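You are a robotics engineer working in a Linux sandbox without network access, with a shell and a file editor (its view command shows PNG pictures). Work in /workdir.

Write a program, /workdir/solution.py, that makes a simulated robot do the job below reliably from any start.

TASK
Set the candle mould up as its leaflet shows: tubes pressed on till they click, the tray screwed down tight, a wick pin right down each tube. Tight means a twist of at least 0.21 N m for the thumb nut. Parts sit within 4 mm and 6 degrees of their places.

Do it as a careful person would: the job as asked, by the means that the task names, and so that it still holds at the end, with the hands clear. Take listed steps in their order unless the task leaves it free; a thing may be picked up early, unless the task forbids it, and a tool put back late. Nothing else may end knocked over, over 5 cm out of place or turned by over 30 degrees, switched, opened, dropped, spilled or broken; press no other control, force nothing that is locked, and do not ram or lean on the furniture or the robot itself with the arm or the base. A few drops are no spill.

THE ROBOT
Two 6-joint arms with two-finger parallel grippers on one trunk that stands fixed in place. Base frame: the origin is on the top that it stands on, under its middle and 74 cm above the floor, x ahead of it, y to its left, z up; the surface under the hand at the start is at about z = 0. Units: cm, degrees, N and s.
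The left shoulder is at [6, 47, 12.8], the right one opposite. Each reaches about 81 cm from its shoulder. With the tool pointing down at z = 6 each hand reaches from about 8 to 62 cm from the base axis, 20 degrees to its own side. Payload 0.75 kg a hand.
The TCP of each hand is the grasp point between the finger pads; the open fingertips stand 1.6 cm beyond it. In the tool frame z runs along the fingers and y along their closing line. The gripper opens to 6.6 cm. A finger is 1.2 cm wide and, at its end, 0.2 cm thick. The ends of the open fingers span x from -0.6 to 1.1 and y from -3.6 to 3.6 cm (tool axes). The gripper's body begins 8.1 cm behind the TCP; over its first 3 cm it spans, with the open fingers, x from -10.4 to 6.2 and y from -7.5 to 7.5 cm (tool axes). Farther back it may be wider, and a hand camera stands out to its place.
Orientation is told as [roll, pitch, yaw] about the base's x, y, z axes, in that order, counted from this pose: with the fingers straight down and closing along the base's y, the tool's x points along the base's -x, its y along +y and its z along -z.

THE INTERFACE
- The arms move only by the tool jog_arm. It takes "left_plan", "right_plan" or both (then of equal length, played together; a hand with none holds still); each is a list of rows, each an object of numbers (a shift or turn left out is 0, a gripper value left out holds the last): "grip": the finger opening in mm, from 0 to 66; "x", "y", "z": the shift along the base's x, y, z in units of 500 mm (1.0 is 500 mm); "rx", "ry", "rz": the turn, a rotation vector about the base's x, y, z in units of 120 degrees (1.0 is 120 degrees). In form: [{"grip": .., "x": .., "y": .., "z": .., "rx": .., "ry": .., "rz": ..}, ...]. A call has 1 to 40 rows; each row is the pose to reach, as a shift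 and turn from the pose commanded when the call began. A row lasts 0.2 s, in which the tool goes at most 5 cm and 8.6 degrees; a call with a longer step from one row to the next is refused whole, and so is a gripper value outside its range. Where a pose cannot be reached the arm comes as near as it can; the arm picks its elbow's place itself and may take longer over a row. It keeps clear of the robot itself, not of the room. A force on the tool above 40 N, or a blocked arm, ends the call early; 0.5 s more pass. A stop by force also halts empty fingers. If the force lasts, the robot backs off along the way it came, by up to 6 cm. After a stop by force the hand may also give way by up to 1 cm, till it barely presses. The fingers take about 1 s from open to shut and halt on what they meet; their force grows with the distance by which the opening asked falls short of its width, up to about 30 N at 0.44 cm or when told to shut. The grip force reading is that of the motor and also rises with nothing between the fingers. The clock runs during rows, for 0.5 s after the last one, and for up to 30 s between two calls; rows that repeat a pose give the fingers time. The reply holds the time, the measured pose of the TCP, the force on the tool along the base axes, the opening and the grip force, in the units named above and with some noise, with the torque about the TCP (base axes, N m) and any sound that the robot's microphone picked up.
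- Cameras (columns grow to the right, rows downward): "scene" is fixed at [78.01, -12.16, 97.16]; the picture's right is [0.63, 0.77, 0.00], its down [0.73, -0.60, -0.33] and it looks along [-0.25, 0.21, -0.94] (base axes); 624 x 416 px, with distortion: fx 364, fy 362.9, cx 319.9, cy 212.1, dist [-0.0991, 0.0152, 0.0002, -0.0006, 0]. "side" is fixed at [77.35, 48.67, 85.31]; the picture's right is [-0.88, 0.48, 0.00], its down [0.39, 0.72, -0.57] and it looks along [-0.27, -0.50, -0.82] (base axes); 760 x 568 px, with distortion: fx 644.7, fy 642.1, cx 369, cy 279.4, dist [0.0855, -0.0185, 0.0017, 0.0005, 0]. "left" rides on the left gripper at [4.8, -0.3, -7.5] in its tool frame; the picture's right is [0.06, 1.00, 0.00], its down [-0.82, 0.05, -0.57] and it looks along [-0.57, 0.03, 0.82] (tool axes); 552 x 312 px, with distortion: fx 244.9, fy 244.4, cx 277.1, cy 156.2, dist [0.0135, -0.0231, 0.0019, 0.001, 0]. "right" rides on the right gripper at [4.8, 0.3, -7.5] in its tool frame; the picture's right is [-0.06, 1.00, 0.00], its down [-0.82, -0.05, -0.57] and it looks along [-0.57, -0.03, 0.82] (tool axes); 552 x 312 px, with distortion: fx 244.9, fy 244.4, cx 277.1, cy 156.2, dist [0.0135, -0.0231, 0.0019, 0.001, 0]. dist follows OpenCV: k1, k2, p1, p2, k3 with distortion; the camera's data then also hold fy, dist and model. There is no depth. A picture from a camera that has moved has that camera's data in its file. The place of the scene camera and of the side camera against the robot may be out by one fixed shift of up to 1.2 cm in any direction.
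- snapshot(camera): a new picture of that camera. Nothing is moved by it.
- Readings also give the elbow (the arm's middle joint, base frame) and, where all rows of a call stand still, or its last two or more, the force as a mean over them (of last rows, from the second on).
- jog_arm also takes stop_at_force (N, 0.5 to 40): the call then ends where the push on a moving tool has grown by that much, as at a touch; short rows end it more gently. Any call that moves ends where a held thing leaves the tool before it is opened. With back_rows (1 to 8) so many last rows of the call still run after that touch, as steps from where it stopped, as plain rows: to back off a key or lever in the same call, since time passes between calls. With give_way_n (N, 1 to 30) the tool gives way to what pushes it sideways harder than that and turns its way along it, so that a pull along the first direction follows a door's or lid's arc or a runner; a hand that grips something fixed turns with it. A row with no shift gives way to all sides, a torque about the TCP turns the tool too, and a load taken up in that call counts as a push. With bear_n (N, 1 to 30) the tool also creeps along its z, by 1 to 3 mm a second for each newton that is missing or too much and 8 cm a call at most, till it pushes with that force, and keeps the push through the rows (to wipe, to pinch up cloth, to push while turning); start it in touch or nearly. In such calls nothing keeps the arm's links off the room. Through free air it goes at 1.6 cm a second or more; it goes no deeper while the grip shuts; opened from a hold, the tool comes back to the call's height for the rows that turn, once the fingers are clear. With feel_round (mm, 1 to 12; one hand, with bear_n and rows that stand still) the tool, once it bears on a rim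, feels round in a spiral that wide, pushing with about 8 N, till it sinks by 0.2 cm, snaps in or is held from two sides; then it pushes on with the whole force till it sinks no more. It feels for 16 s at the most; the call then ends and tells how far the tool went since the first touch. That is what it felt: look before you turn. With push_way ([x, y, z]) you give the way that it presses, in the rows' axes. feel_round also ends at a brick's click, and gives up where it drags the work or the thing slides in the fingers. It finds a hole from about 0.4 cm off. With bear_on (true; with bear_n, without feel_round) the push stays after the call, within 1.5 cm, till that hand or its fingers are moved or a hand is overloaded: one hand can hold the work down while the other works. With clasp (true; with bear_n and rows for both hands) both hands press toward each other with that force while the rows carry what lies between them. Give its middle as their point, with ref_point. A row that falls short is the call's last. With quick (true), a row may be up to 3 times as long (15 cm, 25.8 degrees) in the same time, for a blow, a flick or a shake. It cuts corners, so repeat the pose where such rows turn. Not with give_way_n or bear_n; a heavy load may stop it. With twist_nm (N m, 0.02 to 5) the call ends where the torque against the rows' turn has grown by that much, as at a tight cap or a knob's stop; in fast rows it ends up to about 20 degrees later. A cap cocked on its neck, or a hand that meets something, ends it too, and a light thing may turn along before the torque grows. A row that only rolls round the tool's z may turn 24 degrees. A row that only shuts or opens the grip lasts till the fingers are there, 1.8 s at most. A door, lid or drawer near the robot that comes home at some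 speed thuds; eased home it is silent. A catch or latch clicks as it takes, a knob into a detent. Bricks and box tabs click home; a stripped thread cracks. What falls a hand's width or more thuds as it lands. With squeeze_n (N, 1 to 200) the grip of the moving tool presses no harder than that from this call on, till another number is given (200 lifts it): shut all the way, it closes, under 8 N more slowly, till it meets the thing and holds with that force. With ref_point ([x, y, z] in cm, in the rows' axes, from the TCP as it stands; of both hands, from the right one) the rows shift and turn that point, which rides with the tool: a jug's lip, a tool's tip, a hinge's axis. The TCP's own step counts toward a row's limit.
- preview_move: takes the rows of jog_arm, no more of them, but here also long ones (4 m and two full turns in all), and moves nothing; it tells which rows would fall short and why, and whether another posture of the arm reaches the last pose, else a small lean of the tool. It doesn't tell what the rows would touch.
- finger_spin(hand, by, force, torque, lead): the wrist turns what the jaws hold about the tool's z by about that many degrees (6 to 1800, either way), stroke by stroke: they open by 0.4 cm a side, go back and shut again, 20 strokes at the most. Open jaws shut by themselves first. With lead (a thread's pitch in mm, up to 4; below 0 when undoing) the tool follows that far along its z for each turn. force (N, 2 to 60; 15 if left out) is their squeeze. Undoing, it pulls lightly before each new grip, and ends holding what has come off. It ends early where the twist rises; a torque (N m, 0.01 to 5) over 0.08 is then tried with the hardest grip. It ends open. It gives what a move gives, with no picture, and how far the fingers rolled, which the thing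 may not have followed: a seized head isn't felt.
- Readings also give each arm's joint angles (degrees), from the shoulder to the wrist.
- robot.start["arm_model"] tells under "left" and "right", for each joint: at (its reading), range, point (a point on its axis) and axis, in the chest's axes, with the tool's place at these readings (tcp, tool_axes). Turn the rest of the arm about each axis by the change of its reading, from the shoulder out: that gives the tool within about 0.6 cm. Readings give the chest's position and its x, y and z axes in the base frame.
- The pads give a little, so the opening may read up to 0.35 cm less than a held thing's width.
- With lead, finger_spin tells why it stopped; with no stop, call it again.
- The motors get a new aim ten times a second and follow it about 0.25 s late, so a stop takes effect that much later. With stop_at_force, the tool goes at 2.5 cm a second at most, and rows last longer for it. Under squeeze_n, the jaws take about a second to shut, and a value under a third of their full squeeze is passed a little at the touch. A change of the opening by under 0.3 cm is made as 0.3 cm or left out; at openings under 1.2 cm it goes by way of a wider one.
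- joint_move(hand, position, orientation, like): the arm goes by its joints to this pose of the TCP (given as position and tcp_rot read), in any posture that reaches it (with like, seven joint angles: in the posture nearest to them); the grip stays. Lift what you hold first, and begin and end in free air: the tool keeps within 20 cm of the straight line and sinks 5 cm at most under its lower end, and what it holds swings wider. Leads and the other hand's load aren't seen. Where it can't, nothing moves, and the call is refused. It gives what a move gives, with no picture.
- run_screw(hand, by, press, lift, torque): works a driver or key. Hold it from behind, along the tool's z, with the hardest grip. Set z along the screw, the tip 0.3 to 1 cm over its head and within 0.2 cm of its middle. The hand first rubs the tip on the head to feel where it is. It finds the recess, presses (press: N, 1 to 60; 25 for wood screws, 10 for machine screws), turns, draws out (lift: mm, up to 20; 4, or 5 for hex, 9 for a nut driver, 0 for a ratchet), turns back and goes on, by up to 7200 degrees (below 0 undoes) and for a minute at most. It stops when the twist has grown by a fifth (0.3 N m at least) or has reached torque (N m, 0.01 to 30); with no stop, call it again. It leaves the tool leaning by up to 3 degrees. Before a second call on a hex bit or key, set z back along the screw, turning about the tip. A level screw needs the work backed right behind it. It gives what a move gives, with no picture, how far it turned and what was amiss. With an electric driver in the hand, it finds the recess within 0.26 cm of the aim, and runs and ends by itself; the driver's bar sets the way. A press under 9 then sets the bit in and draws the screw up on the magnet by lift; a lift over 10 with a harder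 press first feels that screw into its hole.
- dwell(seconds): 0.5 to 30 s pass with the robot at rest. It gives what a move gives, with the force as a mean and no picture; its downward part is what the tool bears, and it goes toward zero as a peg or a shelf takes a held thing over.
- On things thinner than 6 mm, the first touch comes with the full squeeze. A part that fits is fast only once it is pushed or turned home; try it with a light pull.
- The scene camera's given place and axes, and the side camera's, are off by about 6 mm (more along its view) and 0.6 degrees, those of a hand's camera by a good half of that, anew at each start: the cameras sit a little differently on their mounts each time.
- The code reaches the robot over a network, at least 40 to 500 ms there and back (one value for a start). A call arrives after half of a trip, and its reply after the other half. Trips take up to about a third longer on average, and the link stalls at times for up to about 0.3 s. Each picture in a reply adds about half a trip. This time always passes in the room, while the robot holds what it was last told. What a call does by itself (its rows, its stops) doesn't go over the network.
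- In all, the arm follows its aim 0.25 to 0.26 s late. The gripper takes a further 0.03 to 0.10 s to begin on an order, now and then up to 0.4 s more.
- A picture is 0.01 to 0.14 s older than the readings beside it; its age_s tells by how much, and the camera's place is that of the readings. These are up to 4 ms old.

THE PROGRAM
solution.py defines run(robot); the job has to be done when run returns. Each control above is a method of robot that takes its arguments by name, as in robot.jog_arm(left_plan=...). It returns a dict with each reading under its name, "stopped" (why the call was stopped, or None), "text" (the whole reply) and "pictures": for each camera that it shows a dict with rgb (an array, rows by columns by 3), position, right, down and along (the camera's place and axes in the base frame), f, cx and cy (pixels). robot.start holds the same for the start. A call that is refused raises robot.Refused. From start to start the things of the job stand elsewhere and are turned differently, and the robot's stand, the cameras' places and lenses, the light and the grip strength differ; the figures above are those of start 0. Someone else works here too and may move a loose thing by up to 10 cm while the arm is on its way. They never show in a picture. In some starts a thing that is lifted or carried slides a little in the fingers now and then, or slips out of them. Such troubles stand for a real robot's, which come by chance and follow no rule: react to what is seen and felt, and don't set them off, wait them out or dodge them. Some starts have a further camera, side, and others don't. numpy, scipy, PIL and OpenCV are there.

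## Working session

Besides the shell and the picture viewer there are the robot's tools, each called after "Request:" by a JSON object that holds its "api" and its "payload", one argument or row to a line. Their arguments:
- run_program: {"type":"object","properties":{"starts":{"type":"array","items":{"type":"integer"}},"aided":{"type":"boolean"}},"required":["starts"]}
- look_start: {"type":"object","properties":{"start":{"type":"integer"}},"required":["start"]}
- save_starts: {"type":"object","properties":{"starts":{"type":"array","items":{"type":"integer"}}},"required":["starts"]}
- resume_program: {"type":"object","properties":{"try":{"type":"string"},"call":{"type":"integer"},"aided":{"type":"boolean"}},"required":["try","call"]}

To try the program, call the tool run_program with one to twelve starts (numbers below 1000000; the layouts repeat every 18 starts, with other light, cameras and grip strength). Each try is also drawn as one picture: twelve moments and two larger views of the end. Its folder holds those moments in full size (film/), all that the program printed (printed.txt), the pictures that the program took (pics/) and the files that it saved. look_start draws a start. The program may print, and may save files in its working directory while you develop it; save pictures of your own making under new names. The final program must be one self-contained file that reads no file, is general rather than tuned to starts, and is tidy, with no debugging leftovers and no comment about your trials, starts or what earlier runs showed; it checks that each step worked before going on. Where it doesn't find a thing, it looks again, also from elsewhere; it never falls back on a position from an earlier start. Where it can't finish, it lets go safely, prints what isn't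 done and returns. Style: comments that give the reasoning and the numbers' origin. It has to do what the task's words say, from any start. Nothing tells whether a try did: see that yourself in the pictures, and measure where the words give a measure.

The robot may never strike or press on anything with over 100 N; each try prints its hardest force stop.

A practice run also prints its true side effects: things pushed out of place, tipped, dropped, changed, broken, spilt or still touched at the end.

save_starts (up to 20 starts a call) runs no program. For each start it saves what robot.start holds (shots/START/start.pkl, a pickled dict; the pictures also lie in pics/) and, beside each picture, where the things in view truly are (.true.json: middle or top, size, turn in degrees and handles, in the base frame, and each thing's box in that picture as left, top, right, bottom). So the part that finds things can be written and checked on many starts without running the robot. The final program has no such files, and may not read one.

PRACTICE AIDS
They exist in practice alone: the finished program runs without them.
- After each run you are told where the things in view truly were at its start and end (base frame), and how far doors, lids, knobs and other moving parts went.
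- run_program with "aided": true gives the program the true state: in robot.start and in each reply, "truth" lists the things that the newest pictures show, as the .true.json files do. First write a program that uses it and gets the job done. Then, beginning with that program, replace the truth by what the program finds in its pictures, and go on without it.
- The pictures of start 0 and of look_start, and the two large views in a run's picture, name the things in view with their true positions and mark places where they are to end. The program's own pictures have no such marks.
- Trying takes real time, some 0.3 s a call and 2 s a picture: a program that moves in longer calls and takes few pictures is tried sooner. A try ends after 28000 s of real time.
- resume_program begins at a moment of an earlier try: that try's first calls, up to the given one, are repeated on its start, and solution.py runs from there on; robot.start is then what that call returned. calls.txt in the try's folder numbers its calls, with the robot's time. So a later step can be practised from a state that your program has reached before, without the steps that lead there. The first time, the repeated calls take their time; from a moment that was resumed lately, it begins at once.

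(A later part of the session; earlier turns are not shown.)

View /workdir/view/a.png

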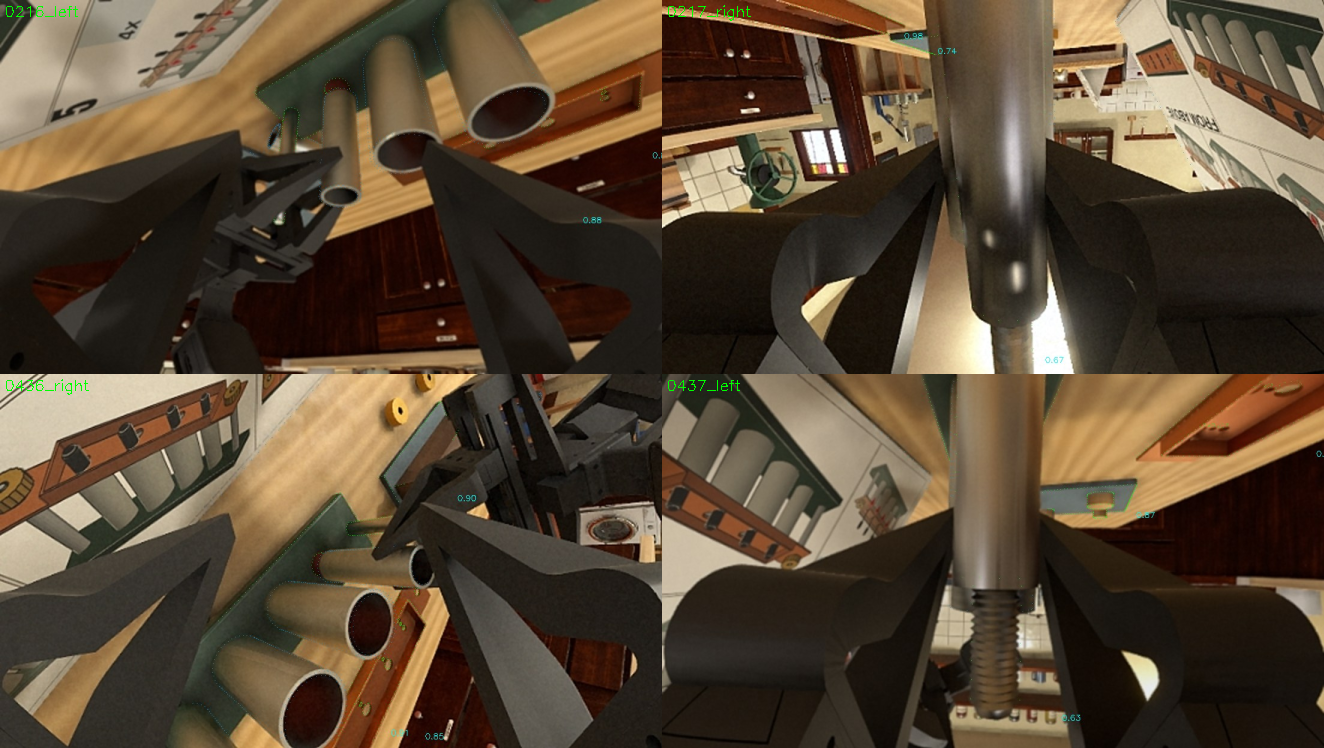

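```bash
cd /workdir && cp -r src /tmp/src_bak6 && cat /tmp/ed.py && cat dev/t36.py && awk 'length>110 {print FILENAME":"FNR": "$0}' src/*.py && grep -n -i 'start\b\|starts\|trial\|run ' src/*.py | cut -c1-150; grep -n 'hiders=' src/*.py dev/aid.py; sed -n '150,200p' dev/aid.py
```

```text
import sys
def sub(file, old, new):
    p='/workdir/src/'+file; s=open(p).read()
    assert s.count(old)==1,(file,s.count(old),old[:60]); open(p,'w').write(s.replace(old,new))
from world import *
import core
core.note=lambda *a: None
what=sys.argv[2]
for s in range(int(sys.argv[1]),18,2):
    t0=time.time(); out=[]
    if 't' in what:
        j=world(s,0); out.append('T '+desc(j.choose([j.tray],[j.deck])))
    if 'n' in what:
        j=world(s,1)
        for st in j.studs:
            p=j.choose(j.nuts,[st]); out.append('N '+desc(p)+(' det' if p and not p.goal.base else ''))
    if 'p' in what:
        j=world(s,3)
        for k in range(4):
            p=j.choose(j.pins,[h for h in j.holes if not h.thing]); out.append('%s'%desc(p)+(' det' if p and not p.goal.base else ''))
            if not p or not p.goal.base: break
            p.thing.put(p.goal.pose,doubt(.01,.01),j.tray); p.goal.thing=p.thing
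    print('%2d'%s,' | '.join(out),'%.0fs'%(time.time()-t0),flush=True)
src/b_shapes.py:253:     return [(np.array(piece) + (0, opening / 2, 0)) * (1, side, 1) for side in (-1, 1) for piece in (tip, body)]
src/c_vision.py:390:         score = gain * view.nearness(traces[0].thing.shape.paint, blur, ways, at) @ weights - (guesses ** 2).sum(1) / 2
src/d_arm.py:128:         links = np.vstack([self.kin.shoulder + t[2:] * (elbow - self.kin.shoulder), elbow + t * (wrist - elbow)])
src/d_arm.py:240:                 near = np.linalg.norm(flat[:, :3] - apply(m, thing.middle), axis=1) - flat[:, 3] < thing.radius + 4
src/d_arm.py:243:                     gap[near] = np.minimum(gap[near], np.maximum(off, 0.07 + off / 10) if thing in soft else off)
src/d_arm.py:300:                 row = np.r_[(m[:3, 3] - base[:3, 3]) / 50, turn_vector(m[:3, :3] @ base[:3, :3].T) / DEG / 120]
src/d_arm.py:439:             share = -push / 100 * (twists(pose(place=-apply(arm.pose, point))) @ arm.kin.joint_twists(arm.true))[2]
src/d_arm.py:441:             stopped = self.play(arm, [arm.lead(q, (share / 2).clip(-1, 1)) + GIVE * share + extra] * 4)["stopped"]
src/e_find.py:38:     for x, y in itertools.product(*(np.arange(a, b - 1, side) + side / 2 for a, b in (region[:2], region[2:]))):
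src/e_find.py:53:                     pick = np.searchsorted(np.cumsum(trace.weights), (np.arange(48) + 0.5) / 48 * trace.weight)
src/e_find.py:96:         return ([round_about(range(0, 180, 6), 90, z=TUBE_RADIUS[thing.kind]), round_about([0], z=TUBE_LENGTH / 2)],
src/e_find.py:129:             for m in sweep(rig, bare, thing, poses, region, step)[:3 + (len(wanted) if len(poses) > 1 else 0)]:
src/e_find.py:131:                 tried.append((backing(views, thing) * (1 - 0.15 * upside_down(thing)), thing.kind, thing.pose))
src/f_bench.py:83:                 for q in self.vantages(arm, points, distances, slopes, dislike=lambda sight: 3 + 3 * sight[2])[:2]:
src/f_bench.py:103:                 find(self, [view] + wide, [thing for thing in pool if not thing.found], square(spot, 18), 0.33)
src/f_bench.py:123:                 self.hunt([thing], self.foot.place if self.foot.found else np.array([45.0, 0, 0]), lambda: thing.found)
src/g_plan.py:56:         places = [(z, 1.15) for z in (3.7, 2.5, 0.5, -1.5)] + [(3.7, 0.5)] if poor else [(2.5, 0.5), (0.5, 0.5)]
src/g_plan.py:57:         return [Grip((tilt / 60) ** 2 + abs(2.5 - z) / 3 + (roll == 0) / 2, grip_at((0, 0, z), tilt, roll, depth), across)
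src/g_plan.py:59:     if thing.name == "tray":  # across both walls or by one, but not where a fingertip would catch in a large hole
src/g_plan.py:63:                        low_grip(-x, y, TRAY_FLOOR, tilt + 5 * poor, roll, azimuth), TRAY_WALL if y or azimuth else across)
src/g_plan.py:66:         return square + [Grip((tilt / 50) ** 2 + (x / 4) ** 2 + tip / 5, low_grip(-x, y, 0.35, tilt, roll), TRAY_WALL,
src/g_plan.py:68:                          for tilt, roll in leans * poor for x in (7, 8.8) for y in (-2.62, 2.62) for tip in (12, 22)]
src/g_plan.py:70:         return [Grip((tilt / 30) ** 2 + (side is FLIP), side @ low_grip(0, 0, -NUT_HEIGHT / 2, tilt, roll), across)
src/g_plan.py:86:     return [m @ flip @ spin for flip in (np.eye(4), FLIP)[:1 + (flips and thing.name == "tube")] for spin in SPINS]
src/g_plan.py:132:                 stance = self.stance(plan.arm, [m @ tool for m in poses], plan.grip.width + 1.6 - 0.6 * giving,
src/g_plan.py:133:                                      RISES[thing.name][giving], bound - plan.cost, [thing] * (not np.allclose(m, thing.pose)))
src/g_plan.py:135:                     longer.append(plan._replace(cost=plan.cost + stance.cost, **{"give" if giving else "take": stance}))
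src/g_plan.py:176:              "nut": pose(rot_y(90), NUT_RADIUS * UP) if upside_down(thing) else pose(None, NUT_HEIGHT / 2 * UP)
src/g_plan.py:181:         places += [apply(self.tray.pose, (x, 0, TRAY_FLOOR)) for x in np.linspace(-7, 7, 5) if thing in self.tubes]
src/g_plan.py:190:                   for thing in pool if thing.found and thing.parent in (None, self.pin_board) and thing.kind in kinds}
src/h_hand.py:12:         guesses += [(t, shifted(m, UP * (width(t) - width(thing)) / 2 * (abs(m[2, 2]) < 0.7))) for t in self.tubes
src/h_hand.py:15:         for (kind, at), doubts in itertools.product(guesses, (doubt((0.3, 0.3, 0.15), 3), doubt((1, 1, 0.25), (4, 4, 7)))):
src/h_hand.py:22:             results.append((odds - 0.2 * (kind is not thing or upside_down(kind)), support, kind, self.belief.save()))
src/h_hand.py:104:         if support < (0.3 if thing in self.tubes else 0.45):  # a tube mirrors the wood, which hides its outline
src/h_hand.py:136:             return (1.5 if across == arm.side else 6) * (line @ sight) ** 2 + 4 * (unit(line[:2]) @ hidden[:2]) ** 4
src/h_hand.py:155:             at, weights = apply(goal @ arm.load.state, fit.tips).mean(0), (1, 1, 0.3, fit.lever, fit.lever, fit.span)
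src/h_hand.py:204:             self.sink(arm, points.mean(0), min(-0.3, thing.place[2] - target.pose[2, 3] - fit.entry) - fit.gap)
src/i_job.py:25:         self.seats = [Place(self.foot, pose(None, (x, 0, TUBE_TOP - TUBE_LENGTH / 2)), kind) for x, kind in SEATS]
src/i_job.py:27:         self.studs = [Place(self.foot, pose(None, (x, 0, THREAD_TOP + NUT_HEIGHT / 2))) for x in (-POST_X, POST_X)]
src/i_job.py:28:         self.holes = [Place(self.tray, pose(None, (x, 0, TRAY_FLOOR + PIN_HEAD - PIN_LENGTH))) for x, _ in SEATS]
src/i_job.py:49:         thing.put(thing.pose, doubt(0.2, 2))  # it counts as loose, and as in the way till a close look says no
src/i_job.py:76:             tip = np.array([PAD_MIDDLE + np.sign(tilt) * (-0.4 if roll else 0.5), 0, 1.6])  # its lowest corner
src/i_job.py:141:                     best = min(best, (max(costs) + (tilt / 20) ** 2 + 2 * (tilt > 0) + 30 / (n - 1), arm, poses), key=lambda b: b[0])
src/i_job.py:195:             note('F twist %.2f turns %.2f' % (best, turns), np.array(read), idle(np.array(steps)) if turns < len(steps) / 35 else '')
src/i_job.py:217:         cameras = self.enter(arm, hole, Fit(entry, 0.4, 0.9, [np.zeros(3)], 0.07, 1.5, 0.1, around(0.3, (entry, entry + 2))), 8)
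src/a_geom.py:114:# Kinematics. The lengths are those of robot.start["arm_model"] with all joints wound back to
src/b_shapes.py:114:# Long parts lie along their x; z is up and starts at the underside, but at a tube's middle.
src/c_vision.py:89:        """Start afresh from this pose in the base frame."""
src/c_vision.py:126:# the same picture, which takes out the light and the cast. They run from shade to glare.
src/c_vision.py:364:    starts within a pixel or two. Tells by how many pixels the edges were moved."""
src/d_arm.py:24:    def __init__(self, belief, side, start):
src/d_arm.py:30:        self.told, self._kin = (Kinematics(start["arm_model"][side], start["chest position"]) for _ in "ab")
src/d_arm.py:34:        self.q = self.told.joints(read_pose(start, side))
src/d_arm.py:40:        self.read(start)
src/d_arm.py:153:        start = robot.start
src/d_arm.py:156:        self.arms = {side: Arm(self.belief, side, start) for side in ("left", "right")}
src/d_arm.py:158:        for name, picture in start["pictures"].items():  # the doubts are those that are told
src/d_arm.py:160:                mount = inverse(read_pose(start, name)) @ given_pose(picture)
src/d_arm.py:249:    def route(self, arm, start, goal):
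src/d_arm.py:253:        ends = np.array([arm.balls(q, parts) for q in (start, goal)])
src/d_arm.py:278:            corners = [start, raised(start, up, wild), raised(goal, down, wild), goal]
src/f_bench.py:112:        start = [self.view(name, picture) for name, picture in self.robot.start["pictures"].items()]
src/f_bench.py:113:        wide = [view for view in start if view.camera is self.cameras["scene"]]
src/h_hand.py:175:        """Carry the load over its place and start it into it. A camera tells little about the
src/c_vision.py:168:    def shows(self, points, but=None, hiders=True):
    p = thing.shape.spots.mean(0); note('REL', tag(thing), apply(m, p) - p, 'tilt', m[:2, 2] * np.sign(m[2, 2]) / DEG)
_play = Rig.play
def play(self, arm, aims, *a, **k):
    r = _play(self, arm, aims, *a, **k)
    if sys._getframe(1).f_code.co_name == 'press':
        L = sys._getframe(1).f_locals; note('    push', L['push'], 'F', arm.force, 'd', apply(arm.pose, L['point']) - apply(L['goal'], L['point']), 'q-q*', arm.q - L['q'], 'extra', L['extra'])
    return r
Rig.play = play
def resume(robot, name):
    import glob
    s = os.getcwd().rsplit('_start', 1)[1]
    f = sorted(glob.glob('/workdir/runs/*_start%s/%s.ck' % (s, name)))[-1]
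    robot, job = start_job(robot, f)
    job.surveyed = True
    for a in job.arms.values(): a.tried = getattr(a, 'tried', [])
    if not hasattr(job, 'seats'):
        fresh = Job(robot)
        job.seats, job.deck, job.studs, job.holes = fresh.seats, fresh.deck, fresh.studs, fresh.holes
        for p in job.seats + job.studs + [job.deck]: p.base = job.foot
        for p in job.holes: p.base = job.tray
        for k, t in job.seated.items(): job.seats[k].thing, job.seats[k].fast = t, True
        if job.tray.parent is job.foot: job.deck.thing = job.tray
        for k, t in getattr(job, 'started', {}).items(): job.studs[k].thing = t
    for p in job.pins: p.shape = pin_shape()
    for p in job.nuts: p.shape = nut_shape()
    return robot, job

_lal = Handler.look_at_load
def lal(self, arm, cameras, slid):
    th = arm.load; before = th.state
    try: _lal(self, arm, cameras, slid)
    finally:
        d = th.state @ inverse(before); note('   LOAD', tag(th), 'slid', slid, 'moved', d[:3, 3], turn_vector(d[:3, :3]) / DEG, 'open %.2f' % arm.opening, 't %.0f' % (self.robot.time))
Handler.look_at_load = lal
def truth(job, cam='scene', what='nut', label=''):
    r = job.robot.snapshot(camera=cam); T = r.get('truth') or []
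    f = [t for t in T if 'foot' in t['name']]
    if not f: note('TRUTH none', [t['name'] for t in T]); return
    F = pose(rot_z(f[0]['yaw']), (*f[0]['centre'][:2], 0)); F = F if F[:3, 0] @ job.foot.pose[:3, 0] > 0 else F @ SPINS[12]
    note('TRUTH', label, 'foot', f[0]['centre'], f[0]['yaw'], *['| %s %s yaw %s tilt %s' % (t['name'][:9], apply(inverse(F), t['centre']), t.get('yaw'), t.get('tilt')) for t in T if what in t['name'] and t['centre'][2] > 5 and abs(apply(inverse(F), t['centre'])[1]) < 4])

def full(robot, job=None):
    if job is None: robot, job = start_job(robot)
    agenda, n = job.agenda, [0]
    def spy():
        for what, step in agenda():
            def go(step=step, what=what):
                del job.agenda
                try: n[0] += 1; checkpoint(job, 'c%04d' % robot.count); note('STEP', what)
                finally: job.agenda = spy
                if n[0] > DEV.get('most', 99): raise SystemError('enough')
```

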